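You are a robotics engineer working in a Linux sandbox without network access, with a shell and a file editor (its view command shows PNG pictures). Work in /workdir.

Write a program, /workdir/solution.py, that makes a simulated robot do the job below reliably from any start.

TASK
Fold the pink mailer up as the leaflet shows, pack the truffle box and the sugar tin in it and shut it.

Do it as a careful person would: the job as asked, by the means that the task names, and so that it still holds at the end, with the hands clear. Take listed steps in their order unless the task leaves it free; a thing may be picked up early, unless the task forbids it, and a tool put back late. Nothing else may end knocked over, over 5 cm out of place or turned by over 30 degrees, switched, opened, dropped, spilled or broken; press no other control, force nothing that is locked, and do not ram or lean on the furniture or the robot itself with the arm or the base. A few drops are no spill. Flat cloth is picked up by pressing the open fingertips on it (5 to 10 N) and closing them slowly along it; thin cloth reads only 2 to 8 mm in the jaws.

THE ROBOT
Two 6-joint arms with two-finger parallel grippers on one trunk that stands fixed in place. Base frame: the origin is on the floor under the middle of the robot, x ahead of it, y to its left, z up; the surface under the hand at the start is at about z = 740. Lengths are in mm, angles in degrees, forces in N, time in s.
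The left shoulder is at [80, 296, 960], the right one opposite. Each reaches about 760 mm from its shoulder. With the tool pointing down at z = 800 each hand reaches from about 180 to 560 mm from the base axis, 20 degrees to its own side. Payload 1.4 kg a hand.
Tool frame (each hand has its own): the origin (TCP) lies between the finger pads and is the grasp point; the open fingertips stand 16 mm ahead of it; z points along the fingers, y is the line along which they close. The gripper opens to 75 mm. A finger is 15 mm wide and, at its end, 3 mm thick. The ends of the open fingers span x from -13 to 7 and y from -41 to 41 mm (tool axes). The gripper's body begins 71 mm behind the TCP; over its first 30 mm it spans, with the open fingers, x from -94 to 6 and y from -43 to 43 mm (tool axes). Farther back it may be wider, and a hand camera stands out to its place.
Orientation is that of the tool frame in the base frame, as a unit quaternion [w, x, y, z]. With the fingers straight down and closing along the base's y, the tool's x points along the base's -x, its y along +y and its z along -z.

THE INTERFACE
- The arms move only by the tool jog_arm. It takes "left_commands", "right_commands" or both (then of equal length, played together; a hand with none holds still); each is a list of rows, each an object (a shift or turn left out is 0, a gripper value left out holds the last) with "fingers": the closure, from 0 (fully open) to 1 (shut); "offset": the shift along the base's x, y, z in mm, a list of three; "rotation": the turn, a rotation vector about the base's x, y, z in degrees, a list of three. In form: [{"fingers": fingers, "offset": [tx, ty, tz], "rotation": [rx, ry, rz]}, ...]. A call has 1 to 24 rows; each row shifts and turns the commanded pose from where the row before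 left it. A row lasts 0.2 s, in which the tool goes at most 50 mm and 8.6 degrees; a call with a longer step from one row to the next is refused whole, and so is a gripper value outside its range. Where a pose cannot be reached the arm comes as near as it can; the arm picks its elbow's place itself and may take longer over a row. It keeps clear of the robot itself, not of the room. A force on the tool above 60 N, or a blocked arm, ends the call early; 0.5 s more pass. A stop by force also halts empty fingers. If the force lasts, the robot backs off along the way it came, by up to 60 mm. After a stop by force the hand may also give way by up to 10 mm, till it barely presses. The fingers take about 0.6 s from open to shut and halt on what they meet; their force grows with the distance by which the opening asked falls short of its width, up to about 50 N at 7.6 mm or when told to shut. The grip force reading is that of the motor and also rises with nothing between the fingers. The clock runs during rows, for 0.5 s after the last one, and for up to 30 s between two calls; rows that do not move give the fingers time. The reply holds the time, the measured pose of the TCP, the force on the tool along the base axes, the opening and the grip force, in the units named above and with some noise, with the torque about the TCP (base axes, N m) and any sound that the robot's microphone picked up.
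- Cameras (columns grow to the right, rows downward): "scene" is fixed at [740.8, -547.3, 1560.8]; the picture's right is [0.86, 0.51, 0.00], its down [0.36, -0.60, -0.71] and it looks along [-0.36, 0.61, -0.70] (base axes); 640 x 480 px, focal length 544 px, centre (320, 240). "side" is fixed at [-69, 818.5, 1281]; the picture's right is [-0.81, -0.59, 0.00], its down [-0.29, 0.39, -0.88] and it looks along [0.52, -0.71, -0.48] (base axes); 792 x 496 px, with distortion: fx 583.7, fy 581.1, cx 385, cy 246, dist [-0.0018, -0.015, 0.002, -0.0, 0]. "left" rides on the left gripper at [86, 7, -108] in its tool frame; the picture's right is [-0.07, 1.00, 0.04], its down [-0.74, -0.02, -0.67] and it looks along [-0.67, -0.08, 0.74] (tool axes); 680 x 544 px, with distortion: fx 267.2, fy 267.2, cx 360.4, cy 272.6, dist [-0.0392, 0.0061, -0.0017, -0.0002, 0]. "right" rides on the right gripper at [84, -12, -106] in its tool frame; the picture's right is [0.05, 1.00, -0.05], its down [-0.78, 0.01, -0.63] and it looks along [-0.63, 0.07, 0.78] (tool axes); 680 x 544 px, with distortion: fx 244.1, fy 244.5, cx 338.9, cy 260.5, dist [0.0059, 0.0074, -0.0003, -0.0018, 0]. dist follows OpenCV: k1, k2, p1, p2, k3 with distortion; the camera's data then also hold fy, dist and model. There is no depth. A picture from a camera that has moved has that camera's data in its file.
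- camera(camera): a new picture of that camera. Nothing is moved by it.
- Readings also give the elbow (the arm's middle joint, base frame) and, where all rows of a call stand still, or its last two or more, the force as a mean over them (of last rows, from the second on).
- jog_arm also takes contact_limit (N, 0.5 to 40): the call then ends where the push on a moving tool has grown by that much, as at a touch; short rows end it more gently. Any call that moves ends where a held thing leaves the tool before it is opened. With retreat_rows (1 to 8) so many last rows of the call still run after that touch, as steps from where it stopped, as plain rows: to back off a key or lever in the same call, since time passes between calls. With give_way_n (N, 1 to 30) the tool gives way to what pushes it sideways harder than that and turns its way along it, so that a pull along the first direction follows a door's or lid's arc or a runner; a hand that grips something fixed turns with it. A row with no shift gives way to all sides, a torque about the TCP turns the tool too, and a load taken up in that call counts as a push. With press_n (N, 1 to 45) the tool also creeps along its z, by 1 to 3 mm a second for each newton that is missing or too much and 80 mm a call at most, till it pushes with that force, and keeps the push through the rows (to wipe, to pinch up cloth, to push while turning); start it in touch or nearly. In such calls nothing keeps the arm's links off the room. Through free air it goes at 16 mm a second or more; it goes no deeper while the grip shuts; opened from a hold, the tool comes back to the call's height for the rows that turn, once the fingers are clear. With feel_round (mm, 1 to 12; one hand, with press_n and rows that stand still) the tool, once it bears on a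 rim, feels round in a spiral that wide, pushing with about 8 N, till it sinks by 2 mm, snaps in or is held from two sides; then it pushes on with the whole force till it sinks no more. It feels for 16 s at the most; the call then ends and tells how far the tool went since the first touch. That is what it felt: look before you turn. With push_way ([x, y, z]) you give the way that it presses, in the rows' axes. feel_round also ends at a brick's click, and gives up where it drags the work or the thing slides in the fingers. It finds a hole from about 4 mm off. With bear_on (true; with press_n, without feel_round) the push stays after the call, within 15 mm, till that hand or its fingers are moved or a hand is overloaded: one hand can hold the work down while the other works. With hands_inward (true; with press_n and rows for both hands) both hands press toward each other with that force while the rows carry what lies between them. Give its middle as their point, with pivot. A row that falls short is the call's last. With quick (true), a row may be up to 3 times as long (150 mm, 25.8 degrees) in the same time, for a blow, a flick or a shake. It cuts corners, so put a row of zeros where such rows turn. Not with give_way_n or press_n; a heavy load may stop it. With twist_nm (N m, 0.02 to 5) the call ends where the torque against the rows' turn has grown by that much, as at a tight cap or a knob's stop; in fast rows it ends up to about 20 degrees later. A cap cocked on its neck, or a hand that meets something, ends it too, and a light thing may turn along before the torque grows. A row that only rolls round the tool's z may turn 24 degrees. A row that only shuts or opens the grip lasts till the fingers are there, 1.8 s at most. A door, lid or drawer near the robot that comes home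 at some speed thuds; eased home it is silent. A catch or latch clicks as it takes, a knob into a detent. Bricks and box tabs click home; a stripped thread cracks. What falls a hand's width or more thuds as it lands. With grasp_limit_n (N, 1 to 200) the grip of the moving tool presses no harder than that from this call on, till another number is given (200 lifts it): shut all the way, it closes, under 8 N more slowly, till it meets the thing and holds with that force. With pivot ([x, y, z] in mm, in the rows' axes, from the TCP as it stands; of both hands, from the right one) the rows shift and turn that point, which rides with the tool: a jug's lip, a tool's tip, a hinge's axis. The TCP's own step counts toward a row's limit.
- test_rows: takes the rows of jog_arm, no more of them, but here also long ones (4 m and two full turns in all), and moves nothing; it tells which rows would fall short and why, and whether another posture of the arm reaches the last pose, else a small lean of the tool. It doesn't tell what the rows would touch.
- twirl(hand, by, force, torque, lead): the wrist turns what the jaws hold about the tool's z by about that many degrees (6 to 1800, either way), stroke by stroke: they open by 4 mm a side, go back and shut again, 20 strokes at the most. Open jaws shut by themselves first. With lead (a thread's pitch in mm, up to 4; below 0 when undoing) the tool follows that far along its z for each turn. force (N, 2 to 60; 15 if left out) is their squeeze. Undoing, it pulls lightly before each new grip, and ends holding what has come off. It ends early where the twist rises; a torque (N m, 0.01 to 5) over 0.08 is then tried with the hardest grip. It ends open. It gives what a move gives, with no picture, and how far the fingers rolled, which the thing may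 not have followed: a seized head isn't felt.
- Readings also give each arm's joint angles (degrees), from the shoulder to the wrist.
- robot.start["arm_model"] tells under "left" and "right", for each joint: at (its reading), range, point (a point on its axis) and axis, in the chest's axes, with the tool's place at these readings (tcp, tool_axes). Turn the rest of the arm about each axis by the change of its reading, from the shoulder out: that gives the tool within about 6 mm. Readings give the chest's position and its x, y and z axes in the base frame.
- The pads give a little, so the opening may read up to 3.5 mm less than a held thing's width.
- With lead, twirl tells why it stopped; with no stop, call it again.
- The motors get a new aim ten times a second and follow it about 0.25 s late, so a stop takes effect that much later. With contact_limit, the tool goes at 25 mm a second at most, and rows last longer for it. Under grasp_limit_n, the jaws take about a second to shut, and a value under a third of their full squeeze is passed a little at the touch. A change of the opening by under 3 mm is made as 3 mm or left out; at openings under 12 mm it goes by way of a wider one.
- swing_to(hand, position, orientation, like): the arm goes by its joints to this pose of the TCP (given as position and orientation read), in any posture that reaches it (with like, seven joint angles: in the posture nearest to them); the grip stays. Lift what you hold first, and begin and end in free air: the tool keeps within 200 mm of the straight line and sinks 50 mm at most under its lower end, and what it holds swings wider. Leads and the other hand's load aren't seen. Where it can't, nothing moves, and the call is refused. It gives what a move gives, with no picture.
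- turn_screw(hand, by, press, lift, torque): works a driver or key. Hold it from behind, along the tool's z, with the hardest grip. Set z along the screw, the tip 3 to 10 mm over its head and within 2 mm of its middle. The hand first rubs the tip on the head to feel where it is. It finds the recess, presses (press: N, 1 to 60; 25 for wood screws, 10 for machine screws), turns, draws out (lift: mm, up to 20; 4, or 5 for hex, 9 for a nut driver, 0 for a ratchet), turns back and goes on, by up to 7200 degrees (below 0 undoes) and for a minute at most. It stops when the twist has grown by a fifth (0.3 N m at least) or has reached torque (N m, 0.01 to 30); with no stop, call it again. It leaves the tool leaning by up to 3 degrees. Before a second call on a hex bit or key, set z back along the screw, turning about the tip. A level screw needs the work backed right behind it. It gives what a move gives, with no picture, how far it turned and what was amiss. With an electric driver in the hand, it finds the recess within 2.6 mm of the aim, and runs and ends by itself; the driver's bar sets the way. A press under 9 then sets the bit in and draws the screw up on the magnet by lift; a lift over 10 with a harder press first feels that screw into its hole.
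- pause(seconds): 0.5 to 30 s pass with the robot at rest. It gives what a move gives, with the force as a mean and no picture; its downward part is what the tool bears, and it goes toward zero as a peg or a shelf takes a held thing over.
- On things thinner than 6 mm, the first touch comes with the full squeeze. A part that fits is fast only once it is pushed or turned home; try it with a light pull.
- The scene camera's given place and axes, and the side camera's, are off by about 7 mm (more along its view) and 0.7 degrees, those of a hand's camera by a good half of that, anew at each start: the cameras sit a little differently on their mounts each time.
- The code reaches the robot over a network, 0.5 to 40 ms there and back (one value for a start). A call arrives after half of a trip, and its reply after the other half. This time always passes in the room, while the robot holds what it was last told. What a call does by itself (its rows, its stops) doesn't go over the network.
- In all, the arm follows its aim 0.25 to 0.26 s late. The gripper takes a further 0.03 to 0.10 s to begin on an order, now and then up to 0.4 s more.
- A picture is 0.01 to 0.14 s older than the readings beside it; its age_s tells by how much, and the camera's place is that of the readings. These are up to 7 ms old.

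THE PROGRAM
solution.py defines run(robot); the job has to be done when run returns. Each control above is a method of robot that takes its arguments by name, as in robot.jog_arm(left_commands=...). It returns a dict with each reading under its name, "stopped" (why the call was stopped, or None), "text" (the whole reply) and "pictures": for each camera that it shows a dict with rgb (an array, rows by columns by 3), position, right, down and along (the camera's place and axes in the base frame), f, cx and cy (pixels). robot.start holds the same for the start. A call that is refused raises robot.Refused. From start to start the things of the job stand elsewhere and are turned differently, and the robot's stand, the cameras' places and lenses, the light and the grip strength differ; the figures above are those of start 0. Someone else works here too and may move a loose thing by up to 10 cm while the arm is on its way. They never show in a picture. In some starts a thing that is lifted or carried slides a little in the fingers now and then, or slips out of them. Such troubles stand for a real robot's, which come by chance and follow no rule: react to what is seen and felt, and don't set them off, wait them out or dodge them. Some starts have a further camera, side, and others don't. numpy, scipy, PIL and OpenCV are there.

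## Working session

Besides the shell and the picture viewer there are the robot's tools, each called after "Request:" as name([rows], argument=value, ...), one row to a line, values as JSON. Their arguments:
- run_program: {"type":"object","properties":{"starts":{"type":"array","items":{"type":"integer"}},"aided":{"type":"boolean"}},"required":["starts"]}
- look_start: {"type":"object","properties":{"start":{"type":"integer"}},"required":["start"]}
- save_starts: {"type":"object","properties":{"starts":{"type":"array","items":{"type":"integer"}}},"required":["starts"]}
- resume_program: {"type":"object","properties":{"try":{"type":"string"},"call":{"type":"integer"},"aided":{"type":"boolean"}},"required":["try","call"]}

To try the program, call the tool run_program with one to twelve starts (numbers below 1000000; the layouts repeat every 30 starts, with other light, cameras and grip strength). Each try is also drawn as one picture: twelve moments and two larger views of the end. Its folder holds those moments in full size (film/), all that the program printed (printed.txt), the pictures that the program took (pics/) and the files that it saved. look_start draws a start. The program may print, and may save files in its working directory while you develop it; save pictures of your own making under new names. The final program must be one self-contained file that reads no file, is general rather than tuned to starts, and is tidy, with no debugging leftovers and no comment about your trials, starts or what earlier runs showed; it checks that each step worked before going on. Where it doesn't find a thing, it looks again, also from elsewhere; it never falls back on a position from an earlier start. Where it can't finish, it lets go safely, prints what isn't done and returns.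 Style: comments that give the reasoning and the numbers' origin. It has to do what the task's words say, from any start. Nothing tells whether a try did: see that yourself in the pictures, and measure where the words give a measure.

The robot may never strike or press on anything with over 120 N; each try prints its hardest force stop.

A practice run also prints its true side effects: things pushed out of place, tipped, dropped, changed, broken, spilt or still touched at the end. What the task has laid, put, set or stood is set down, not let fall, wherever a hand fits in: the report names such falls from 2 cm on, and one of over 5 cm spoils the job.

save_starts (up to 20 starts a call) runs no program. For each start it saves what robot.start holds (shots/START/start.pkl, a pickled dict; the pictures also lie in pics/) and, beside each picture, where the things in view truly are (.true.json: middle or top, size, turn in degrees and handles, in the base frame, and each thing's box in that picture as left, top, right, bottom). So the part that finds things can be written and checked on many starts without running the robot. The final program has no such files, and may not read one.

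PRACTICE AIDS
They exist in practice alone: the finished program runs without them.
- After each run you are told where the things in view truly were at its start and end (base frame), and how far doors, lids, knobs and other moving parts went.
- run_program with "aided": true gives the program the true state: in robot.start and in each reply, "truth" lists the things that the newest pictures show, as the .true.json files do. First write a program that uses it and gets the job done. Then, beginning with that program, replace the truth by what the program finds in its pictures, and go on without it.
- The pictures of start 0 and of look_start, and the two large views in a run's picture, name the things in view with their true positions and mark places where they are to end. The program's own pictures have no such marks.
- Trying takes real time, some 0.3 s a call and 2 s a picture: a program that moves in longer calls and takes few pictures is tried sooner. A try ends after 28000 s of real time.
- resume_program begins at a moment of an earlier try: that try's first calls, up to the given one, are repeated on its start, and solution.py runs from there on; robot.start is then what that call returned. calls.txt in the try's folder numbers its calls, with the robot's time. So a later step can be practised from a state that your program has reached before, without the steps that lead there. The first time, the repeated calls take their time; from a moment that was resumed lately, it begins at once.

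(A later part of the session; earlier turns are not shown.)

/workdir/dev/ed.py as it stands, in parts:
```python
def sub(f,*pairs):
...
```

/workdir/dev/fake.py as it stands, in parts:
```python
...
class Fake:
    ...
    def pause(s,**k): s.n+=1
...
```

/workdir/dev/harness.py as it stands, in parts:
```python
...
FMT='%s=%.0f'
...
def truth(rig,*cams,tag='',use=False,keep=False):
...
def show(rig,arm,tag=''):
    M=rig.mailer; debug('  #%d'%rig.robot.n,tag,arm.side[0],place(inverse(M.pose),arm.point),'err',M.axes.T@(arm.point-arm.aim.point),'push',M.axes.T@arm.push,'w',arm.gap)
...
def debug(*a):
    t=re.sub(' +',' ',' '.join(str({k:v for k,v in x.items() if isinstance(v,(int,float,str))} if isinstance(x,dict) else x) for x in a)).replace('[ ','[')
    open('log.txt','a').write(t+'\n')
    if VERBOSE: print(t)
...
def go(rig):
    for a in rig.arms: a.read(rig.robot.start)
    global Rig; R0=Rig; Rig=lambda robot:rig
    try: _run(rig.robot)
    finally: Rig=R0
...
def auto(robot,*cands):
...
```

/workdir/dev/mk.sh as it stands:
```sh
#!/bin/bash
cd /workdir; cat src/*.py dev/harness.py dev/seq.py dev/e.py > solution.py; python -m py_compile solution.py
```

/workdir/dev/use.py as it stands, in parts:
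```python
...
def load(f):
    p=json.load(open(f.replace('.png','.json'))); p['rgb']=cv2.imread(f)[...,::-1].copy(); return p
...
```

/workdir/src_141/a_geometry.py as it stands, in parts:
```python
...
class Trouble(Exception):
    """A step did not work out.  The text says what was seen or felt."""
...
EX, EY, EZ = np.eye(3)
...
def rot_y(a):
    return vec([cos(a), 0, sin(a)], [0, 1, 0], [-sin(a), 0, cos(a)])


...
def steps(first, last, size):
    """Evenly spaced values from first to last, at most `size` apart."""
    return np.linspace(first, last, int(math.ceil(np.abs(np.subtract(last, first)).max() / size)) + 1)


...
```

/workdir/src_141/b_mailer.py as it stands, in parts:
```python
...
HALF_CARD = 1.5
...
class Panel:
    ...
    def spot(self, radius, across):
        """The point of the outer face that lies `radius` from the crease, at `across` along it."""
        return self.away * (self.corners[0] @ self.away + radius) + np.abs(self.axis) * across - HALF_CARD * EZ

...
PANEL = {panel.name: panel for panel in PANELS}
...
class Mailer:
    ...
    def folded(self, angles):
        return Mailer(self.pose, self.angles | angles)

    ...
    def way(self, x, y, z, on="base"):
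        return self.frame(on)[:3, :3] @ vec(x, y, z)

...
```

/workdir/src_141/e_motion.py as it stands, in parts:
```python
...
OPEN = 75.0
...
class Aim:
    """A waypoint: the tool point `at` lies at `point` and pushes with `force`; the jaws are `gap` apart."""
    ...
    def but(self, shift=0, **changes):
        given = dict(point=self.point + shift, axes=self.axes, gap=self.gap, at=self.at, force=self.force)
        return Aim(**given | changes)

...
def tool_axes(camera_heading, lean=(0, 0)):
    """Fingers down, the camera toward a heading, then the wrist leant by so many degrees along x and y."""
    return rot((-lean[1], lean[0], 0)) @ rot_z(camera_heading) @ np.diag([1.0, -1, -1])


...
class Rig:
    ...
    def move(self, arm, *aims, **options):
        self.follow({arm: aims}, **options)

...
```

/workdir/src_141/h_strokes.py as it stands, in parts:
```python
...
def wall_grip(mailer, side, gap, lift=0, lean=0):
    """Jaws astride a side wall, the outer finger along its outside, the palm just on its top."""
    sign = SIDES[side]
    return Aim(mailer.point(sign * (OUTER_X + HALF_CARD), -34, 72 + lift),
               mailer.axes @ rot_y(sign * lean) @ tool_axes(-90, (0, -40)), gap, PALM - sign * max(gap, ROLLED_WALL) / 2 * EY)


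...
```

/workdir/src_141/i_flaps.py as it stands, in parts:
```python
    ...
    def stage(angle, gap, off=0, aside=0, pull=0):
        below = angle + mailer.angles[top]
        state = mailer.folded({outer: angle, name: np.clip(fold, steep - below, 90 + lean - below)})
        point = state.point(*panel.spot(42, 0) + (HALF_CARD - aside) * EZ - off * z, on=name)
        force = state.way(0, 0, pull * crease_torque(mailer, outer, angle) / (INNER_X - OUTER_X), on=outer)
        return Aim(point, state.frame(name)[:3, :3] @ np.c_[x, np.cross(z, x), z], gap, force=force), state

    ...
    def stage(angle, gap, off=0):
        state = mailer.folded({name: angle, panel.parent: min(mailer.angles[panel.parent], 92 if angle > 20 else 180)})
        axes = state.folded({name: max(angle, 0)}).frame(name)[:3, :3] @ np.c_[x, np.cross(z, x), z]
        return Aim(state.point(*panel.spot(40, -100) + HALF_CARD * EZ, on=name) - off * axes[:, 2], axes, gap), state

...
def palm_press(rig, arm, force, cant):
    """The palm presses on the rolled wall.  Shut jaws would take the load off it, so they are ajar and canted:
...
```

```bash
cd /workdir/runs; cat > ../dev/lt.sh <<'E'
#!/bin/bash
grep -v "^ room\|^ (" /workdir/runs/$1/log.txt | tail -n +${2:-6} | awk '/TRUE/{sub(/.*TRUE/,""); print; next} {sub(/ *#[0-9]+/,""); sub(/ [lr] \[[^]]*\]/,""); printf "%s ", $0}' | cut -c1-170
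E
chmod +x ../dev/lt.sh; ../dev/lt.sh 143_start98
```

```text
 err [2.7 3.9 7.4] push [1.2 3.2 -6.8] w 8.6  [430, 7, 751] -92 fw=86.9 bw=86.7 lwt=69.5 liw=110.6
 err [-0.1 -3.3 -1.1] push [0.2 2.2 -9.1] w 13.9  [431, 6, 751] -92 fw=87.7 bw=86.7 lwt=70.3 liw=106.0
 err [1.6 -3.1 -0.5] push [0.6 2.9 -10.5] w 8.5  [431, 5, 752] -92 fw=86.9 bw=86.6 lwt=69.5 liw=110.6
10 10  err [1.2 -4.6 -1.9] push [1.1 2.5 -9.6] w 15.1  [431, 7, 751] -92 fw=87.0 bw=86.6 lwt=68.7 liw=110.0
14 10  err [1.9 -3.8 -1.3] push [1.9 3.5 -14.9] w 15.5  [431, 7, 752] -92 fw=87.1 bw=86.6 lwt=68.7 liw=110.0
18 10  err [2.3 -3.3 -0.7] push [2.4 4.3 -20.3] w 15.5  [431, 7, 752] -92 fw=87.1 bw=86.6 lwt=68.8 liw=110.0
22 10  err [1.8 -4.3 -1.8] push [2.5 4.6 -24.5] w 15.5  [431, 7, 752] -92 fw=87.1 bw=86.6 lwt=68.8 liw=110.0
26 11  err [0.9 -6. -5.5] push [2.1 4.2 -27. ] w 15.7  [431, 7, 752] -92 fw=87.1 bw=86.6 lwt=68.8 liw=110.0
30 11  err [1.2 -5.5 -5.3] push [2.2 4.6 -31.6] w 15.7  [431, 7, 752] -92 fw=87.2 bw=86.6 lwt=68.8 liw=110.0
35 12  err [1.8 -5. -4.9] push [2.4 5.1 -37.3] w 15.7  [431, 7, 752] -92 fw=87.2 bw=86.6 lwt=68.8 liw=110.0
40 13  err [2.9 -4.8 -4.7] push [2.4 5.3 -42.5] w 15.8  [431, 7, 752] -92 fw=87.2 bw=86.6 lwt=68.9 liw=110.0
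44 13  err [3.2 -4.4 -4.6] push [2.8 6.6 -47.1] w 15.8  [431, 7, 752] -92 fw=87.2 bw=86.6 lwt=68.9 liw=110.0
44 20  err [3.4 -5. -5.3] push [2.5 6.2 -45.7] w 16.4  [431, 7, 752] -92 fw=87.2 bw=86.6 lwt=69.2 liw=109.8
44 0  err [2.8 -3.6 -4. ] push [3. 6.3 -50. ] w 16.0  [431, 7, 752] -92 fw=87.2 bw=86.6 lwt=68.9 liw=110.1
20 0  err [2.4 -1.3 0.7] push [2.6 5.6 -25.4] w 15.1  [431, 7, 751] -92 fw=87.3 bw=86.6 lwt=68.7 liw=110.2
20 10  err [2.6 -2.3 -0.1] push [2.7 4.7 -23. ] w 15.5  [431, 7, 751] -92 fw=87.4 bw=86.6 lwt=68.9 liw=110.1
 heard: click, click 20 20  err [1.2 -6. -6.2] push [0.1 2.2 -16.3] w 14.6  [431, 8, 752] -92 fw=88.6 bw=88.6 lwt=94.4 liw=85.9
 [431, 8, 752] -92 fw=88.6 bw=88.6 lwt=94.4 liw=85.9
```

```bash
cd /workdir/dev; cat > e.py <<'E'
QUIET=('lfe','lbe','rfe','rbe','row','low'); FMT='%s=%.1f'
def latch_side(rig, arm):
    heard, astride = rig.clicks, wall_grip(rig.mailer, arm.side, 14)
    rig.move(arm, astride.but(6 * EZ), astride.but(force=-8 * EZ), speed=5, rest=1)
    rig.move(arm, wall_grip(rig.mailer, arm.side, 0).but(force=-8 * EZ), rest=2)
    show(rig, arm); truth(rig, arm.side)
    rig.move(arm, palm_press(rig, arm, 18, 18).but(gap=0), speed=15, rest=2)
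    show(rig, arm); truth(rig, arm.side)
    for force,cant in ((18,18),(22,20),(26,22),(30,22),(36,22),(42,22),(42,10),(42,0),(20,0),(20,10),(20,20),(20,25),(10,0),(15,0),(15,15)):
        rig.move(arm, palm_press(rig, arm, force, cant), speed=15, rest=2)
        debug(force,cant); show(rig, arm); truth(rig, arm.side)
        if rig.clicks>=heard+2: break
    raise SystemExit
def main(robot):
    global UNTIL; UNTIL='cls'
    try: go(auto(robot,'142:crs','124:crs','133:rrow','133:crs','142:rrow'))
    except SystemExit: pass
E
./mk.sh
```

```text
(no output)
```

Request:
resume_program(try="142_start98", call=366, aided=true)

```text
start 98: the program ran to its end; ended at 690 s after 19 calls; force stops 0; side effects: gift right side is still touched; gift right inner is still touched; gift left side is still touched; gift left inner is still touched; gift right roll is still touched; gift left roll is still touched; picture: runs/144_start98/film.png
truly, at the start (base frame, mm): pink mailer middle [457.0, 134.0, 751.0], turned -134.0 degrees; truffle box middle [577.0, 418.0, 761.0], turned 91.0 degrees; pink mailer inside top [460.0, 131.0, 753.0], turned -134.0 degrees; sugar tin middle [398.0, -199.0, 760.0], turned 113.0 degrees; pink mailer right inner wall middle [317.0, -9.0, 751.0], turned to 0.0 degrees (shut 90.0, open 0.0); pink mailer right wall top middle [342.0, 17.0, 751.0], turned to 0.0 degrees (shut 90.0, open 0.0); pink mailer right outer wall middle [368.0, 43.0, 751.0], turned to -0.0 degrees (shut 90.0, open 0.0); copper post middle [355.0, 534.0, 781.0], turned 32.0 degrees; pink mailer right front ear middle [311.0, 115.0, 751.0], turned to -0.0 degrees (shut 90.0, open 0.0); pink mailer right back ear middle [441.0, -13.0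, 751.0], turned to 0.0 degrees (shut 90.0, open 0.0); copper post middle [319.0, 635.0, 781.0], turned -12.0 degrees; pink mailer right lid wing middle [513.0, -71.0, 751.0], turned to 0.0 degrees (shut 90.0, open 0.0); copper post middle [383.0, 684.0, 781.0], turned 12.0 degrees; pink mailer front wall middle [391.0, 198.0, 751.0], turned to 0.0 degrees (shut 90.0, open 0.0); pink mailer back wall middle [523.0, 69.0, 751.0], turned to -0.0 degrees (shut 90.0, open 0.0); copper post middle [346.0, 745.0, 781.0], turned -11.0 degrees
truly, at the end (base frame, mm): pink mailer middle [429.0, 7.0, 751.0], turned -92.0 degrees; truffle box middle [577.0, 418.0, 761.0], turned 91.0 degrees; sugar tin middle [394.0, -439.0, 760.0], turned 53.0 degrees; pink mailer left outer wall middle [432.0, 100.0, 785.0], turned to 89.6 degrees (shut 90.0, open 0.0); pink mailer left inner wall middle [432.0, 93.0, 786.0], turned to 90.3 degrees (shut 90.0, open 0.0); pink mailer right inner wall middle [426.0, -80.0, 785.0], turned to 87.0 degrees (shut 90.0, open 0.0); pink mailer right outer wall middle [426.0, -87.0, 785.0], turned to 89.6 degrees (shut 90.0, open 0.0); pink mailer left front ear middle [398.0, 98.0, 785.0], turned to 89.5 degrees (shut 90.0, open 0.0); pink mailer left wall top middle [432.0, 97.0, 819.0], turned to 90.1 degrees (shut 90.0, open 0.0); pink mailer right wall top middle [426.0, -84.0, 818.0], turned to 93.4 degrees (shut 90.0, open 0.0); pink mailer right front ear middle [392.0, -82.0, 785.0], turned to 89.5 degrees (shut 90.0, open 0.0); pink mailer back wall middle [489.0, 4.0, 785.0], turned to 88.0 degrees (shut 90.0, open 0.0); pink mailer front wall middle [369.0, 9.0, 785.0], turned to 88.0 degrees (shut 90.0, open 0.0); pink mailer right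 lid wing middle [488.0, -103.0, 876.0], turned to 0.6 degrees (shut 90.0, open 0.0); pink mailer left lid wing middle [496.0, 111.0, 876.0], turned to 0.1 degrees (shut 90.0, open 0.0); pink mailer lid middle [492.0, 4.0, 876.0], turned to 0.2 degrees (shut 90.0, open 0.0)
truly, parts that move: pink mailer right inner wall turns from 90 (shut) to 0 (open) degrees: 0 at the start, 0 to 87 on the way, 87 at the end; pink mailer right wall top turns from 90 (shut) to 0 (open) degrees: 0 at the start, 0 to 93.7 on the way, 93.4 at the end; pink mailer right outer wall turns from 90 (shut) to 0 (open) degrees: -0 at the start, -0 to 89.8 on the way, 89.6 at the end; pink mailer right front ear turns from 90 (shut) to 0 (open) degrees: -0 at the start, -0 to 89.5 on the way, 89.5 at the end; pink mailer right back ear turns from 90 (shut) to 0 (open) degrees: 0 at the start, 0 to 89.5 on the way, 89.5 at the end; pink mailer right lid wing turns from 90 (shut) to 0 (open) degrees: 0 at the start, 0 to 0.6 on the way, 0.6 at the end; pink mailer front wall turns from 90 (shut) to 0 (open) degrees: 0 at the start, 0 to 88.2 on the way, 88 at the end; pink mailer back wall turns from 90 (shut) to 0 (open) degrees: -0 at the start, -0 to 88.2 on the way, 88 at the end
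```

Request:
resume_program(try="124_start41", call=406, aided=true)

```text
start 41: the program ran to its end; ended at 786 s after 27 calls; force stops 0; side effects: gift right side is still touched; gift right inner is still touched; gift left side is still touched; gift left inner is still touched; gift left roll is still touched; picture: runs/145_start41/film.png
truly, at the start (base frame, mm): pink mailer middle [529.0, 84.0, 746.0], turned 108.0 degrees; truffle box middle [642.0, 374.0, 755.0], turned 49.0 degrees; pink mailer inside top [525.0, 83.0, 748.0], turned 108.0 degrees; sugar tin middle [501.0, -196.0, 755.0], turned -176.0 degrees; copper post middle [302.0, 638.0, 776.0], turned 20.0 degrees; copper post middle [338.0, 523.0, 776.0], turned -15.0 degrees; copper post middle [340.0, 664.0, 776.0], turned -28.0 degrees; pink mailer tuck flap middle [272.0, 0.0, 746.0], turned to -0.0 degrees (shut 90.0, open 0.0); pink mailer left lid wing middle [387.0, -75.0, 746.0], turned to 0.0 degrees (shut 90.0, open 0.0); pink mailer lid middle [354.0, 27.0, 746.0], turned to -0.0 degrees (shut 90.0, open 0.0); copper post middle [358.0, 754.0, 776.0], turned 18.0 degrees; pink mailer right lid wing middle [321.0, 128.0, 746.0], turned to 0.0 degrees (shut 90.0, open 0.0); pink mailer left back ear middle [478.0, -55.0, 746.0], turned to 0.0 degrees (shut 90.0, open 0.0); pink mailer back wall middle [441.0, 55.0, 746.0], turned to -0.0 degrees (shut 90.0, open 0.0); pink mailer right back ear middle [406.0, 166.0, 746.0], turned to 0.0 degrees (shut 90.0, open 0.0); napkin holder middle [553.0, 678.0, 760.0], turned -82.0 degrees
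truly, at the end (base frame, mm): pink mailer middle [418.0, -10.0, 746.0], turned -93.0 degrees; truffle box middle [642.0, 374.0, 755.0], turned 49.0 degrees; pink mailer inside top [422.0, -11.0, 748.0], turned -93.0 degrees; sugar tin middle [377.0, -497.0, 755.0], turned 180.0 degrees; pink mailer right inner wall middle [413.0, -97.0, 780.0], turned to 85.7 degrees (shut 90.0, open 0.0); pink mailer right outer wall middle [413.0, -104.0, 780.0], turned to 89.6 degrees (shut 90.0, open 0.0); pink mailer left outer wall middle [423.0, 83.0, 780.0], turned to 90.4 degrees (shut 90.0, open 0.0); pink mailer left inner wall middle [422.0, 76.0, 781.0], turned to 100.1 degrees (shut 90.0, open 0.0); pink mailer right back ear middle [447.0, -102.0, 779.0], turned to 89.5 degrees (shut 90.0, open 0.0); pink mailer left back ear middle [456.0, 78.0, 779.0], turned to 90.0 degrees (shut 90.0, open 0.0); pink mailer right wall top middle [413.0, -100.0, 813.0], turned to 94.7 degrees (shut 90.0, open 0.0); pink mailer left wall top middle [423.0, 79.0, 814.0], turned to 80.2 degrees (shut 90.0, open 0.0); pink mailer left front ear middle [389.0, 81.0, 779.0], turned to 90.0 degrees (shut 90.0, open 0.0); pink mailer right front ear middle [380.0, -99.0, 779.0], turned to 89.5 degrees (shut 90.0, open 0.0); pink mailer back wall middle [478.0, -13.0, 780.0], turned to 88.5 degrees (shut 90.0, open 0.0); pink mailer right lid wing middle [474.0, -120.0, 871.0], turned to 0.3 degrees (shut 90.0, open 0.0)
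truly, parts that move: pink mailer tuck flap turns from 90 (shut) to 0 (open) degrees: -0 at the start, -0 to -0 on the way, 0 at the end; pink mailer left lid wing turns from 90 (shut) to 0 (open) degrees: 0 at the start, 0 to 0.5 on the way, 0.4 at the end; pink mailer lid turns from 90 (shut) to 0 (open) degrees: -0 at the start, -0 to 0.3 on the way, 0.1 at the end; pink mailer right lid wing turns from 90 (shut) to 0 (open) degrees: 0 at the start, 0 to 0.3 on the way, 0.3 at the end; pink mailer left back ear turns from 90 (shut) to 0 (open) degrees: 0 at the start, 0 to 158.4 on the way, 90 at the end; pink mailer back wall turns from 90 (shut) to 0 (open) degrees: -0 at the start, -2 to 88.5 on the way, 88.5 at the end; pink mailer right back ear turns from 90 (shut) to 0 (open) degrees: 0 at the start, 0 to 153.7 on the way, 89.5 at the end; pink mailer right inner wall turns from 90 (shut) to 0 (open) degrees: 0 at the start, 0 to 127.1 on the way, 85.7 at the end
```

Request:
resume_program(try="133_start54", call=319, aided=true)

```text
start 54: the program ran to its end; ended at 688 s after 49 calls; force stops 0; side effects: gift left back ear is still touched; gift right side is still touched; gift right inner is still touched; gift right roll is still touched; picture: runs/146_start54/film.png
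truly, at the start (base frame, mm): pink mailer middle [446.0, 158.0, 749.0], turned -55.0 degrees; truffle box middle [333.0, 479.0, 759.0], turned 171.0 degrees; pink mailer inside top [449.0, 160.0, 751.0], turned -55.0 degrees; sugar tin middle [567.0, -209.0, 758.0], turned -154.0 degrees; pink mailer left wall top middle [351.0, 291.0, 749.0], turned to -0.0 degrees (shut 90.0, open 0.0); pink mailer left outer wall middle [372.0, 261.0, 749.0], turned to -0.0 degrees (shut 90.0, open 0.0); pink mailer left inner wall middle [330.0, 321.0, 749.0], turned to -0.0 degrees (shut 90.0, open 0.0); pink mailer left front ear middle [304.0, 200.0, 749.0], turned to -0.0 degrees (shut 90.0, open 0.0); pink mailer left back ear middle [453.0, 306.0, 749.0], turned to 0.0 degrees (shut 90.0, open 0.0); battery middle [460.0, -374.0, 763.0], turned -119.0 degrees; battery rest middle [477.0, -384.0, 756.0], turned -119.0 degrees; battery middle [496.0, -394.0, 763.0], turned -119.0 degrees; pink mailer front wall middle [371.0, 105.0, 749.0], turned to 0.0 degrees (shut 90.0, open 0.0); pink mailer back wall middle [522.0, 212.0, 749.0], turned to -0.0 degrees (shut 90.0, open 0.0); pink mailer left lid wing middle [534.0, 352.0, 749.0], turned to 0.0 degrees (shut 90.0, open 0.0); pink mailer lid middle [595.0, 265.0, 749.0], turned to -0.0 degrees (shut 90.0, open 0.0)
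truly, at the end (base frame, mm): pink mailer middle [422.0, 4.0, 749.0], turned -89.0 degrees; truffle box middle [333.0, 479.0, 759.0], turned 171.0 degrees; pink mailer inside top [426.0, 4.0, 751.0], turned -89.0 degrees; sugar tin middle [567.0, -209.0, 758.0], turned -154.0 degrees; pink mailer right outer wall middle [424.0, -90.0, 783.0], turned to 89.7 degrees (shut 90.0, open 0.0); pink mailer right inner wall middle [424.0, -83.0, 784.0], turned to 98.0 degrees (shut 90.0, open 0.0); pink mailer left back ear middle [454.0, 94.0, 782.0], turned to 89.4 degrees (shut 90.0, open 0.0); pink mailer right back ear middle [457.0, -86.0, 782.0], turned to 89.5 degrees (shut 90.0, open 0.0); pink mailer right wall top middle [424.0, -87.0, 817.0], turned to 82.3 degrees (shut 90.0, open 0.0); pink mailer right front ear middle [389.0, -87.0, 783.0], turned to 89.5 degrees (shut 90.0, open 0.0); pink mailer left outer wall middle [420.0, 119.0, 775.0], turned to 49.4 degrees (shut 90.0, open 0.0); pink mailer left wall top middle [419.0, 143.0, 803.0], turned to 3.3 degrees (shut 90.0, open 0.0); pink mailer left front ear middle [386.0, 94.0, 783.0], turned to 87.9 degrees (shut 90.0, open 0.0); pink mailer left inner wall middle [419.0, 147.0, 839.0], turned to 32.4 degrees (shut 90.0, open 0.0); pink mailer left lid wing middle [482.0, 112.0, 874.0], turned to 0.7 degrees (shut 90.0, open 0.0); pink mailer back wall middle [482.0, 5.0, 783.0], turned to 88.4 degrees (shut 90.0, open 0.0)
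truly, parts that move: pink mailer left wall top turns from 90 (shut) to 0 (open) degrees: -0 at the start, -0 to 15.1 on the way, 3.3 at the end; pink mailer left outer wall turns from 90 (shut) to 0 (open) degrees: -0 at the start, -0.2 to 90.4 on the way, 49.4 at the end; pink mailer left inner wall turns from 90 (shut) to 0 (open) degrees: -0 at the start, -0 to 61 on the way, 32.4 at the end; pink mailer left front ear turns from 90 (shut) to 0 (open) degrees: -0 at the start, -77.3 to 149.7 on the way, 87.9 at the end; pink mailer left back ear turns from 90 (shut) to 0 (open) degrees: 0 at the start, 0 to 147.5 on the way, 89.4 at the end; pink mailer front wall turns from 90 (shut) to 0 (open) degrees: 0 at the start, 0 to 160.9 on the way, 84.7 at the end; pink mailer back wall turns from 90 (shut) to 0 (open) degrees: -0 at the start, -0.1 to 88.4 on the way, 88.4 at the end; pink mailer left lid wing turns from 90 (shut) to 0 (open) degrees: 0 at the start, 0 to 0.7 on the way, 0.7 at the end
```

```bash
cd /workdir/runs; for r in 144* 145* 146*; do echo $r; ../dev/lt.sh $r | tail -9; done
```

```text
144_start98
 err [1.3 1.4 0.1] push [0.3 0.6 -2.4] w 8.5  [427, 8, 751] -91 fw=87.5 bw=87.4 lwt=70.3 liw=109.8 rwt=93.6 riw=86.8
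 err [1. -2.9 -0.4] push [0.4 2.3 -9.8] w 8.5  [428, 6, 751] -91 fw=86.8 bw=86.6 lwt=69.1 liw=110.9 rwt=93.7 riw=86.8
 err [4.7 -1.3 1.8] push [1.1 4.1 -20. ] w 9.2  [429, 5, 751] -92 fw=87.0 bw=86.7 lwt=73.0 liw=107.2 rwt=93.7 riw=86.8
 heard: click, click 18 18  err [3.8 -0.5 -3.5] push [-0.3 1.6 -14.1] w 14.2  [429, 7, 751] -92 fw=88.0 bw=88.0 lwt=90.1 liw=90.3 rwt=93.4 riw=87.0
 [429, 7, 751] -92 fw=88.0 bw=88.0 lwt=90.1 liw=90.3 rwt=93.4 riw=87.0
145_start41
 hold err [-1.6 -0.6 1.2] push [-0.2 1.5 -13.4] w 9.0  err [0.7 6.6 10.7] push [1.2 1.8 -7.4] w 8.4  [416, -11, 746] -92 bw=88.4 lwt=53.9 liw=124.9 rwt=94.7 riw=85.7
 err [0.4 0.4 2.1] push [0.4 -0.2 -9.6] w 8.4  [417, -11, 746] -93 fw=88.3 bw=88.4 lwt=58.4 liw=121.1 rwt=94.7 riw=85.7
 err [1.5 2.4 5.6] push [0.2 0.7 -19.8] w 9.0  [418, -12, 746] -93 fw=88.4 bw=88.4 lwt=62.2 liw=117.6 rwt=94.7 riw=85.7
18 18  err [1.1 2.6 1.6] push [0.3 -0.3 -16.6] w 13.2  [418, -10, 746] -93 bw=88.4 lwt=68.6 liw=110.3 rwt=94.7 riw=85.7
22 20  err [-0.7 1.1 1.2] push [0.7 -0.1 -21.3] w 12.6  [418, -10, 746] -93 bw=88.4 lwt=70.1 liw=110.0 rwt=94.7 riw=85.7
26 22  err [-0.6 1.7 -0.5] push [0.4 -0.7 -23.9] w 12.9  [418, -10, 746] -93 bw=88.4 lwt=73.7 liw=106.5 rwt=94.7 riw=85.7
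30 22  err [-1. 1.5 -2.9] push [-0.1 -1.6 -26.6] w 13.2  [418, -10, 746] -93 bw=88.4 lwt=79.3 liw=101.0 rwt=94.7 riw=85.7
 heard: click, click 36 22  err [-1.1 2.3 -1.4] push [0.2 -1.3 -33.9] w 13.2  [418, -10, 746] -93 bw=88.5 lwt=80.2 liw=100.1 rwt=94.7 riw=85.7
 [418, -10, 746] -93 bw=88.5 lwt=80.2 liw=100.1 rwt=94.7 riw=85.7
146_start54
 look -89.6 bw=46(-0)  err [0.9 1.7 -2.4] push [0.2 0.2 -6.9] w 1.9  [422, 2, 749] -90 bw=45.9 lwt=3.3 liw=32.4 rwt=3.7 riw=29.2
 err [0.9 1.3 1.1] push [-0. -0.2 -7.1] w 1.9  [421, 3, 749] -90 fw=92.1 bw=88.3 lwt=3.3 liw=32.4
 look -89.8 bw=88(-0) back wall 88.0460215462542  [421, 3, 749] -90 fw=92.1 bw=88.3 lwt=3.3 liw=32.4 rwt=3.7 riw=29.2
 look -90.0 row=49(+0)  err [-0.2 5.7 12.5] push [-1.6 3.2 -9.2] w 8.1  [421, 3, 749] -90 bw=88.4 lwt=3.3 liw=32.4 rwt=55.4 riw=123.8
 err [0.1 -0.2 3.6] push [-0.8 1.3 -11.2] w 8.4  [421, 4, 749] -89 bw=88.4 lwt=3.3 liw=32.4 rwt=56.7 riw=122.7
 err [-3. -0. 7.3] push [-1. 2.6 -21.2] w 9.0  [422, 4, 749] -89 bw=88.4 lwt=3.3 liw=32.4 rwt=59.7 riw=119.9
18 18  err [-2.5 1.5 3.6] push [-0.1 0.4 -16.5] w 14.6  [422, 4, 749] -89 bw=88.4 lwt=3.3 liw=32.4 rwt=69.6 riw=108.6
 heard: click, click 22 20  err [-2. 2.7 1.7] push [0.3 -0.8 -18.5] w 13.9  [422, 4, 749] -89 bw=88.4 lwt=3.3 liw=32.4 rwt=82.3 riw=98.1
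 [422, 4, 749] -89 bw=88.4 lwt=3.3 liw=32.4 rwt=82.3 riw=98.1
```

```bash
cd /workdir/dev; cat > p.py <<'E'
from ed import sub
sub('i_',
'''    corners = [*np.maximum.accumulate([first, (90, first[1] + 6, first[2] + 12), (90, 16, 66), (90, 16, 130)]), (90, 55, 125)]
    return [stage(first, (70, 18)), stage(first, (0, 18)), stage(first),
            *(stage(angles) for leg in zip(corners, corners[1:]) for angles in steps(*leg, 8)[1:])]
''','''    def shove(angle, off=(0, 0, 0)):
        state, axes = mailer.folded({walls[0]: angle}), mailer.axes @ rot_y(sign * 38) @ tool_axes(-90, (0, -slant))
        point = state.point(*PANEL[walls[0]].spot(52, across - 8) - HALF_CARD * EZ, on=walls[0]) + mailer.way(*off)
        return Aim(point, axes, OPEN, (6, -sign * OPEN / 2, 16)), state

    if first[1] + first[2] < 75:
        lead_in = [stage(first, (70, 18)), stage(first, (0, 18)), stage(first)]
    else:  # A side that was rolled and has sprung open again is pushed up from behind, by the other finger.
        lead_in = [shove(first[0], (28 * sign, 0, 60)), shove(first[0], (28 * sign, 0, 0)), *map(shove, steps(first[0], 90, 8))]
        first[0] = 90
    corners = [*np.maximum.accumulate([first, (90, first[1] + 6, first[2] + 12), (90, 16, 66), (90, 16, 130)]), (90, 55, 125)]
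    return [*lead_in, *(stage(angles) for leg in zip(corners, corners[1:]) for angles in steps(*leg, 8)[1:])]
''',
'''    """The roll leaves the wall's top steep and the tabs short of their slots.  It takes some 40 N on the top
    to make both click home."""''','''    """The roll leaves the wall's top steep and the tabs short of their slots.  Some 20 N on the inner wall's
    foot bring them there, before the load makes them stick; up to 40 N on the top make both click home."""''',
('    for force, cant in ((44, 13)','        rig.move(arm, astride.but(force=-8 * EZ))\n        if rig.clicks >='),
'''    press = partial(palm_press, rig, arm)
    for force, cant in ((42, 22), (42, 26), (46, 16), (46, 24), (48, 12)):
        rig.move(arm, wall_grip(rig.mailer, arm.side, 0).but(force=-8 * EZ), rest=2)
        truth(rig, arm.side)
        rig.move(arm, press(18, 18).but(gap=0), press(18, 18), speed=15, rest=2)
        rig.move(arm, press(cant, cant), press(cant + 8, cant), press(force, cant), speed=10, rest=6)
        show(rig, arm); truth(rig, arm.side)
        if rig.clicks < heard + 2:
            rig.move(arm, *(press(force, less) for less in np.linspace(cant, 0, 23)))
            show(rig, arm); truth(rig, arm.side)
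''')
E
python p.py; sed -n '/^def latch_side/,/^def astride/p' ../src/i_flaps.py | tail -22; cat ed.py
```

```text
    rig.move(arm, astride.but(6 * EZ), astride.but(force=-8 * EZ), speed=5, rest=1)
    press = partial(palm_press, rig, arm)
    for force, cant in ((42, 22), (42, 26), (46, 16), (46, 24), (48, 12)):
        rig.move(arm, wall_grip(rig.mailer, arm.side, 0).but(force=-8 * EZ), rest=2)
        truth(rig, arm.side)
        rig.move(arm, press(18, 18).but(gap=0), press(18, 18), speed=15, rest=2)
        rig.move(arm, press(cant, cant), press(cant + 8, cant), press(force, cant), speed=10, rest=6)
        show(rig, arm); truth(rig, arm.side)
        if rig.clicks < heard + 2:
            rig.move(arm, *(press(force, less) for less in np.linspace(cant, 0, 23)))
            show(rig, arm); truth(rig, arm.side)
        rig.move(arm, astride.but(force=-8 * EZ))
        if rig.clicks >= heard + 2:
            break
    free = wall_grip(rig.mailer, arm.side, 0).but(gap=44)
    rig.move(arm, astride, free, free.but(10 * EZ), free.but(70 * EZ - 30 * free.axes[:, 2]))
    if rig.clicks < heard + 2:
        raise Trouble(f"the tabs of the {arm.side} wall did not click")
    rig.latched.append(arm.side)


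def astride_stroke(mailer, side):
def sub(f,*pairs):
    import glob
    f=glob.glob('/workdir/src/%s*'%f)[0] if '/' not in f else f; s=open(f).read()
    for a,b in zip(pairs[::2],pairs[1::2]):
        if isinstance(a,tuple):
            i=s.index(a[0]); j=s.index(a[1],i) if a[1] else len(s); s=s[:i]+b+s[j:]
        else:
            assert s.count(a)==1,(s.count(a),a); s=s.replace(a,b)
    open(f,'w').write(s)
```

```bash
cd /workdir/dev; cat > p.py <<'E'
from ed import sub
sub('i_',
('    for force, cant in ((42, 22)','        rig.move(arm, astride.but(force=-8 * EZ))\n        if rig.clicks >='),
'''    for force, cant in ((40, 22), (42, 26), (44, 16), (46, 24), (46, 12)):
        rig.move(arm, wall_grip(rig.mailer, arm.side, 0).but(force=-8 * EZ), rest=2)
        truth(rig, arm.side)
        rig.move(arm, press(18, 18).but(gap=0), press(18, 18), speed=15, rest=2)
        rig.move(arm, press(cant, cant), press(cant + 8, cant), press(force, cant), speed=10, rest=4)
        show(rig, arm); truth(rig, arm.side)
        # As the cant eases, so does the fingers' friction, and the top gets the whole load.
        rig.move(arm, *(press(force, less) for less in np.linspace(cant, 3, 16)), rest=4)
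        show(rig, arm); truth(rig, arm.side)
''')
E
python p.py; cat > e.py <<'E'
QUIET=('lfe','lbe','rfe','rbe'); FMT='%s=%.0f'
_ls=latch_side; failed=[]
def latch_side(rig, arm):
    if arm.side not in failed:
        failed.append(arm.side)
        astride=wall_grip(rig.mailer, arm.side, 14)
        rig.move(arm, astride.but(6 * EZ), astride.but(force=-8 * EZ), astride.but(force=-18 * EZ), speed=5, rest=1)
        rig.robot.pause(seconds=15); truth(rig,arm.side)
        free = wall_grip(rig.mailer, arm.side, 0).but(gap=44)
        rig.move(arm, astride, free, free.but(10 * EZ), free.but(70 * EZ - 30 * free.axes[:, 2]))
        raise Trouble('test')
    _ls(rig,arm)
def main(robot):
    global UNTIL; UNTIL='cls'
    go(auto(robot,'142:crs','124:crs','133:rrow','133:crs','142:rrow'))
E
./mk.sh
```

```text
(no output)
```

Request:
resume_program(try="133_start54", call=319, aided=true)

```text
start 54: the program ran to its end; ended at 863 s after 119 calls; force stops 0; side effects: none; picture: runs/147_start54/film.png
truly, at the start (base frame, mm): pink mailer middle [446.0, 158.0, 749.0], turned -55.0 degrees; truffle box middle [333.0, 479.0, 759.0], turned 171.0 degrees; pink mailer inside top [449.0, 160.0, 751.0], turned -55.0 degrees; sugar tin middle [567.0, -209.0, 758.0], turned -154.0 degrees; pink mailer left wall top middle [351.0, 291.0, 749.0], turned to -0.0 degrees (shut 90.0, open 0.0); pink mailer left outer wall middle [372.0, 261.0, 749.0], turned to -0.0 degrees (shut 90.0, open 0.0); pink mailer left inner wall middle [330.0, 321.0, 749.0], turned to -0.0 degrees (shut 90.0, open 0.0); pink mailer left front ear middle [304.0, 200.0, 749.0], turned to -0.0 degrees (shut 90.0, open 0.0); pink mailer left back ear middle [453.0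, 306.0, 749.0], turned to 0.0 degrees (shut 90.0, open 0.0); battery middle [460.0, -374.0, 763.0], turned -119.0 degrees; battery rest middle [477.0, -384.0, 756.0], turned -119.0 degrees; battery middle [496.0, -394.0, 763.0], turned -119.0 degrees; pink mailer front wall middle [371.0, 105.0, 749.0], turned to 0.0 degrees (shut 90.0, open 0.0); pink mailer back wall middle [522.0, 212.0, 749.0], turned to -0.0 degrees (shut 90.0, open 0.0); pink mailer left lid wing middle [534.0, 352.0, 749.0], turned to 0.0 degrees (shut 90.0, open 0.0); pink mailer lid middle [595.0, 265.0, 749.0], turned to -0.0 degrees (shut 90.0, open 0.0)
truly, at the end (base frame, mm): pink mailer middle [418.0, 2.0, 749.0], turned -91.0 degrees; truffle box middle [333.0, 479.0, 759.0], turned 171.0 degrees; pink mailer inside top [422.0, 2.0, 751.0], turned -91.0 degrees; sugar tin middle [567.0, -209.0, 758.0], turned -154.0 degrees; battery middle [460.0, -374.0, 763.0], turned -119.0 degrees; pink mailer left inner wall middle [420.0, 146.0, 839.0], turned to 32.4 degrees (shut 90.0, open 0.0); battery rest middle [477.0, -384.0, 756.0], turned -119.0 degrees; battery middle [496.0, -394.0, 763.0], turned -119.0 degrees; pink mailer left wall top middle [420.0, 141.0, 803.0], turned to 3.3 degrees (shut 90.0, open 0.0); pink mailer right wall top middle [417.0, -133.0, 805.0], turned to 33.4 degrees (shut 90.0, open 0.0); pink mailer right inner wall middle [417.0, -103.0, 822.0], turned to 70.6 degrees (shut 90.0, open 0.0); pink mailer left outer wall middle [420.0, 118.0, 775.0], turned to 49.3 degrees (shut 90.0, open 0.0); pink mailer right outer wall middle [417.0, -112.0, 776.0], turned to 51.3 degrees (shut 90.0, open 0.0); pink mailer left front ear middle [385.0, 94.0, 783.0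], turned to 88.0 degrees (shut 90.0, open 0.0); white globe middle [574.0, -293.0, 773.0], turned 16.0 degrees; pink mailer right front ear middle [383.0, -88.0, 783.0], turned to 88.0 degrees (shut 90.0, open 0.0)
truly, parts that move: pink mailer left wall top turns from 90 (shut) to 0 (open) degrees: -0 at the start, -0 to 3.3 on the way, 3.3 at the end; pink mailer left outer wall turns from 90 (shut) to 0 (open) degrees: -0 at the start, -0 to 49.7 on the way, 49.3 at the end; pink mailer left inner wall turns from 90 (shut) to 0 (open) degrees: -0 at the start, -0 to 32.4 on the way, 32.4 at the end; pink mailer left front ear turns from 90 (shut) to 0 (open) degrees: -0 at the start, -0 to 88.2 on the way, 88 at the end; pink mailer left back ear turns from 90 (shut) to 0 (open) degrees: 0 at the start, 0 to 92.6 on the way, 86.1 at the end; pink mailer front wall turns from 90 (shut) to 0 (open) degrees: 0 at the start, 0 to 92.1 on the way, 87.5 at the end; pink mailer back wall turns from 90 (shut) to 0 (open) degrees: -0 at the start, -0 to 88.4 on the way, 44.6 at the end; pink mailer left lid wing turns from 90 (shut) to 0 (open) degrees: 0 at the start, 0 to 0.7 on the way, 0.7 at the end
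Could not close the right side: test.
Could not close the right side: the hands find no room.
Could not close the right side: the hands find no room.
Could not close the right side: the hands find no room.
Could not close the right side: the hands find no room.
Giving up: 5 attempts to close the right side have failed. Not done: close the right side, close the left side, pack the truffle box, pack the sugar tin, fold the right lid wing, fold the left lid wing, fold the tuck flap, tuck in the lid, press home the lid.
```

Request:
resume_program(try="142_start98", call=366, aided=true)

```text
start 98: the program ran to its end; ended at 1297 s after 330 calls; force stops 0; side effects: none; picture: runs/148_start98/film.png
truly, at the start (base frame, mm): pink mailer middle [457.0, 134.0, 751.0], turned -134.0 degrees; truffle box middle [577.0, 418.0, 761.0], turned 91.0 degrees; pink mailer inside top [460.0, 131.0, 753.0], turned -134.0 degrees; sugar tin middle [398.0, -199.0, 760.0], turned 113.0 degrees; pink mailer right inner wall middle [317.0, -9.0, 751.0], turned to 0.0 degrees (shut 90.0, open 0.0); pink mailer right wall top middle [342.0, 17.0, 751.0], turned to 0.0 degrees (shut 90.0, open 0.0); pink mailer right outer wall middle [368.0, 43.0, 751.0], turned to -0.0 degrees (shut 90.0, open 0.0); copper post middle [355.0, 534.0, 781.0], turned 32.0 degrees; pink mailer right front ear middle [311.0, 115.0, 751.0], turned to -0.0 degrees (shut 90.0, open 0.0); pink mailer right back ear middle [441.0, -13.0, 751.0], turned to 0.0 degrees (shut 90.0, open 0.0); copper post middle [319.0, 635.0, 781.0], turned -12.0 degrees; pink mailer right lid wing middle [513.0, -71.0, 751.0], turned to 0.0 degrees (shut 90.0, open 0.0); copper post middle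 [383.0, 684.0, 781.0], turned 12.0 degrees; pink mailer front wall middle [391.0, 198.0, 751.0], turned to 0.0 degrees (shut 90.0, open 0.0); pink mailer back wall middle [523.0, 69.0, 751.0], turned to -0.0 degrees (shut 90.0, open 0.0); copper post middle [346.0, 745.0, 781.0], turned -11.0 degrees
truly, at the end (base frame, mm): pink mailer middle [421.0, 1.0, 751.0], turned -91.0 degrees; truffle box middle [577.0, 418.0, 761.0], turned 91.0 degrees; pink mailer inside top [425.0, 1.0, 753.0], turned -91.0 degrees; sugar tin middle [394.0, -439.0, 760.0], turned 53.0 degrees; battery middle [308.0, -368.0, 765.0], turned -119.0 degrees; battery middle [343.0, -387.0, 765.0], turned -119.0 degrees; battery rest middle [325.0, -378.0, 757.0], turned -119.0 degrees; white globe middle [447.0, -357.0, 775.0], turned 28.0 degrees; white globe middle [475.0, -409.0, 775.0], turned 28.0 degrees; white globe middle [499.0, -329.0, 775.0], turned 28.0 degrees; globe holder middle [487.0, -369.0, 756.0], turned -62.0 degrees; copper post middle [355.0, 534.0, 781.0], turned 32.0 degrees; white globe middle [527.0, -381.0, 775.0], turned 28.0 degrees; pink mailer right lid wing middle [478.0, -107.0, 876.0], turned to 0.6 degrees (shut 90.0, open 0.0); pink mailer left lid wing middle [482.0, 107.0, 876.0], turned to 0.1 degrees (shut 90.0, open 0.0); pink mailer right wall top middle [420.0, -89.0, 819.0], turned to 88.1 degrees (shut 90.0, open 0.0)
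truly, parts that move: pink mailer right inner wall turns from 90 (shut) to 0 (open) degrees: 0 at the start, 0 to 91.3 on the way, 91.3 at the end; pink mailer right wall top turns from 90 (shut) to 0 (open) degrees: 0 at the start, 0 to 93.4 on the way, 88.1 at the end; pink mailer right outer wall turns from 90 (shut) to 0 (open) degrees: -0 at the start, -0 to 90.1 on the way, 89.6 at the end; pink mailer right front ear turns from 90 (shut) to 0 (open) degrees: -0 at the start, -0 to 89.7 on the way, 89.5 at the end; pink mailer right back ear turns from 90 (shut) to 0 (open) degrees: 0 at the start, 0 to 89.7 on the way, 89.5 at the end; pink mailer right lid wing turns from 90 (shut) to 0 (open) degrees: 0 at the start, 0 to 0.6 on the way, 0.6 at the end; pink mailer front wall turns from 90 (shut) to 0 (open) degrees: 0 at the start, 0 to 89.7 on the way, 89.7 at the end; pink mailer back wall turns from 90 (shut) to 0 (open) degrees: -0 at the start, -0 to 89.8 on the way, 89.8 at the end
Could not close the left side: test.
Could not close the left side: the tabs of the left wall did not click.
Could not close the left side: the tabs of the left wall did not click.
Could not close the left side: the tabs of the left wall did not click.
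Could not close the left side: the tabs of the left wall did not click.
Giving up: 5 attempts to close the left side have failed. Not done: close the left side, pack the truffle box, pack the sugar tin, fold the right lid wing, fold the left lid wing, fold the tuck flap, tuck in the lid, press home the lid.
```

```bash
cd /workdir/runs; for r in 147* 148*; do echo $r; sed -n '/TROUBLE test/,$p' $r/log.txt | grep -v "near\|hold " | cut -c1-190 | head -40; done
```

```text
147_start54
TROUBLE test go run do_job act close_side latch_side
 #363 TRUE [422, 3, 749] -89 bw=88 low=49 lwt=3 liw=32 row=52 rwt=34 riw=71
 #365 l [-46.1 12.3 43.5] err [-1.1 3.3 -1.5] push [0.5 -0. -5.7] w 1.9
 #366 TRUE [421, 5, 749] -92 bw=53 low=49 lwt=3 liw=32 row=51 rwt=34 riw=71
#378 look lr [417.6 1.1] -90.7 fw=87(-0) bw=44(+0) row=51(-1) riw=98(-6)
== close the right side 1
 room -inf set_up
TROUBLE the hands find no room do_job act close_side raise_back_wall set_up choose
 #379 TRUE [418, 2, 749] -91 fw=88 low=49 lwt=3 liw=32 row=51 rwt=33 riw=71
#392 look lr [417.5 1.2] -90.7 fw=87(-0) bw=44(+0) row=51(-0) riw=97(-7)
== close the right side 2
 room -inf set_up
TROUBLE the hands find no room do_job act close_side raise_back_wall set_up choose
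 #393 TRUE [418, 2, 749] -91 fw=88 low=49 lwt=3 liw=32 row=51 rwt=33 riw=71
#406 look lr [417.4 1.3] -90.7 fw=87(-0) bw=44(+0) row=51(-1) riw=98(-6)
== close the right side 3
 room -inf set_up
TROUBLE the hands find no room do_job act close_side raise_back_wall set_up choose
 #407 TRUE [418, 2, 749] -91 fw=88 low=49 lwt=3 liw=32 row=51 rwt=33 riw=71
#420 look lr [417.5 1.1] -90.7 fw=87(-0) bw=44(+0) row=51(-1) riw=98(-6)
== close the right side 4
 room -inf set_up
TROUBLE the hands find no room do_job act close_side raise_back_wall set_up choose
 #421 TRUE [418, 2, 749] -91 fw=88 low=49 lwt=3 liw=32 row=51 rwt=33 riw=71
#434 look lr [417.5 1. ] -90.8 fw=87(-0) bw=44(+0) row=51(-0) riw=97(-7)
TROUBLE 5 attempts to close the right side have failed <module> run main go run do_job
148_start98
TROUBLE test go run do_job act close_side latch_side
 #382 TRUE [431, 5, 752] -92 fw=89 bw=89 low=90 lwt=89 liw=90 row=90 rwt=93 riw=87
 travel r -3 ends 24 36 at 0/18 25 r own [-5 13 93 76 1 -6]
#395 look lr [428.2 0.5] -90.9 fw=89(-0) bw=91(+0) low=89(-0) liw=154(-25)
== close the left side 1
 room 3 set_up
 ('0', '-3 r riw f(1,-14); -3 r rwt f(-4,-48); -3 r row f(-30,-22)') [94.8 -34. ] [-0. 6.4 -7.7]
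#400 look lr [428.1 -0.6] -90.7 low=88(-2)
 #405 l [-89.1 -2. 9.5] err [-2.9 -8. -9.4] push [-0.5 -0.4 1.6] w 8.5
 #406 TRUE [429, 5, 752] -91 fw=89 bw=90 low=90 lwt=88 liw=93 row=90 rwt=92 riw=88
 #409 TRUE [431, 3, 751] -91 fw=89 bw=90 low=90 lwt=88 liw=92 row=90 rwt=92 riw=88
 #411 l [-51.7 -40.3 61.3] err [2.3 -2.3 -7.2] push [1.2 3. -37.5] w 15.1
 #412 TRUE [432, 4, 752] -92 fw=89 bw=90 low=90 lwt=94 liw=86 row=90 rwt=92 riw=88
 #413 l [-81.6 -39.7 63.4] err [0.9 -1.7 -5.1] push [2.6 4.3 -41.9] w 14.6
 #414 TRUE [432, 4, 751] -92 fw=89 bw=90 low=90 lwt=95 liw=86 row=90 rwt=92 riw=88
stopped in row 3 (left hand): the held thing left the tool; the commanded pose is now the measured one [0.5, 0.5, 1.1] [-1.0, 0.3, -0.1]
 #418 TRUE [435, 1, 751] -92 fw=90 bw=90 low=90 lwt=94 liw=86 row=90 rwt=92 riw=88
 #420 l [-46.4 -36.7 60.8] err [3.4 1.3 -7.7] push [1. 2.3 -38.4] w 15.7
 #421 TRUE [435, 4, 752] -93 fw=90 bw=90 low=90 lwt=94 liw=86 row=90 rwt=92 riw=88
stopped in row 16 (left hand): the held thing left the tool; the commanded pose is now the measured one [-1.8, 1.4, 3.5] [-0.4, -0.1, 0.2]
 #423 l [-78. -33.6 62.5] err [4.7 4.4 -6. ] push [1.7 2.1 -39.1] w 14.2
 #424 TRUE [437, 2, 751] -93 fw=90 bw=90 low=90 lwt=94 liw=86 row=90 rwt=92 riw=88
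 #427 TRUE [438, 1, 751] -93 fw=90 bw=90 low=90 lwt=94 liw=86 row=90 rwt=92 riw=88
 #429 l [-59.9 -31.9 61.8] err [5.2 6.1 -6.7] push [1.5 2.3 -40.9] w 15.1
 #430 TRUE [439, 1, 752] -93 fw=90 bw=90 low=90 lwt=95 liw=85 row=90 rwt=92 riw=88
 #431 l [-78.3 -31.7 62.6] err [4.6 6.3 -5.9] push [2.7 2.8 -43.4] w 14.8
 #432 TRUE [439, 1, 752] -93 fw=90 bw=90 low=90 lwt=94 liw=86 row=90 rwt=92 riw=88
 #435 TRUE [439, 0, 751] -93 fw=90 bw=90 low=90 lwt=95 liw=86 row=90 rwt=92 riw=88
 #437 l [-48.6 -30.5 61.1] err [7.1 7.5 -7.4] push [1.4 3.6 -41. ] w 15.5
 #438 TRUE [441, -1, 752] -93 fw=90 bw=90 low=90 lwt=95 liw=86 row=90 rwt=92 riw=88
 #439 l [-76. -29.5 62.8] err [7. 8.5 -5.7] push [2.6 2.7 -44.9] w 14.8
 #440 TRUE [441, -1, 752] -93 fw=90 bw=90 low=90 lwt=95 liw=86 row=90 rwt=92 riw=88
 #443 TRUE [440, -1, 751] -93 fw=90 bw=90 low=90 lwt=95 liw=86 row=90 rwt=92 riw=88
 #445 l [-64.4 -30.4 62.7] err [7. 7.6 -5.8] push [1.7 2.8 -42. ] w 14.6
 #446 TRUE [441, -1, 752] -93 fw=90 bw=90 low=90 lwt=95 liw=85 row=90 rwt=92 riw=88
 #447 l [-75.8 -30.1 62.9] err [7.3 7.9 -5.6] push [2.2 2.4 -43.7] w 14.8
 #448 TRUE [441, -1, 752] -93 fw=90 bw=90 low=90 lwt=95 liw=85 row=90 rwt=92 riw=88
TROUBLE the tabs of the left wall did not click run do_job act close_side latch_side latch_side
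 #451 TRUE [441, -1, 752] -93 fw=90 bw=90 low=90 lwt=94 liw=85 row=90 rwt=92 riw=88
 travel r -3 ends 24 34 at 0/17 24 r own [-5 14 92 76 1 -6]
```

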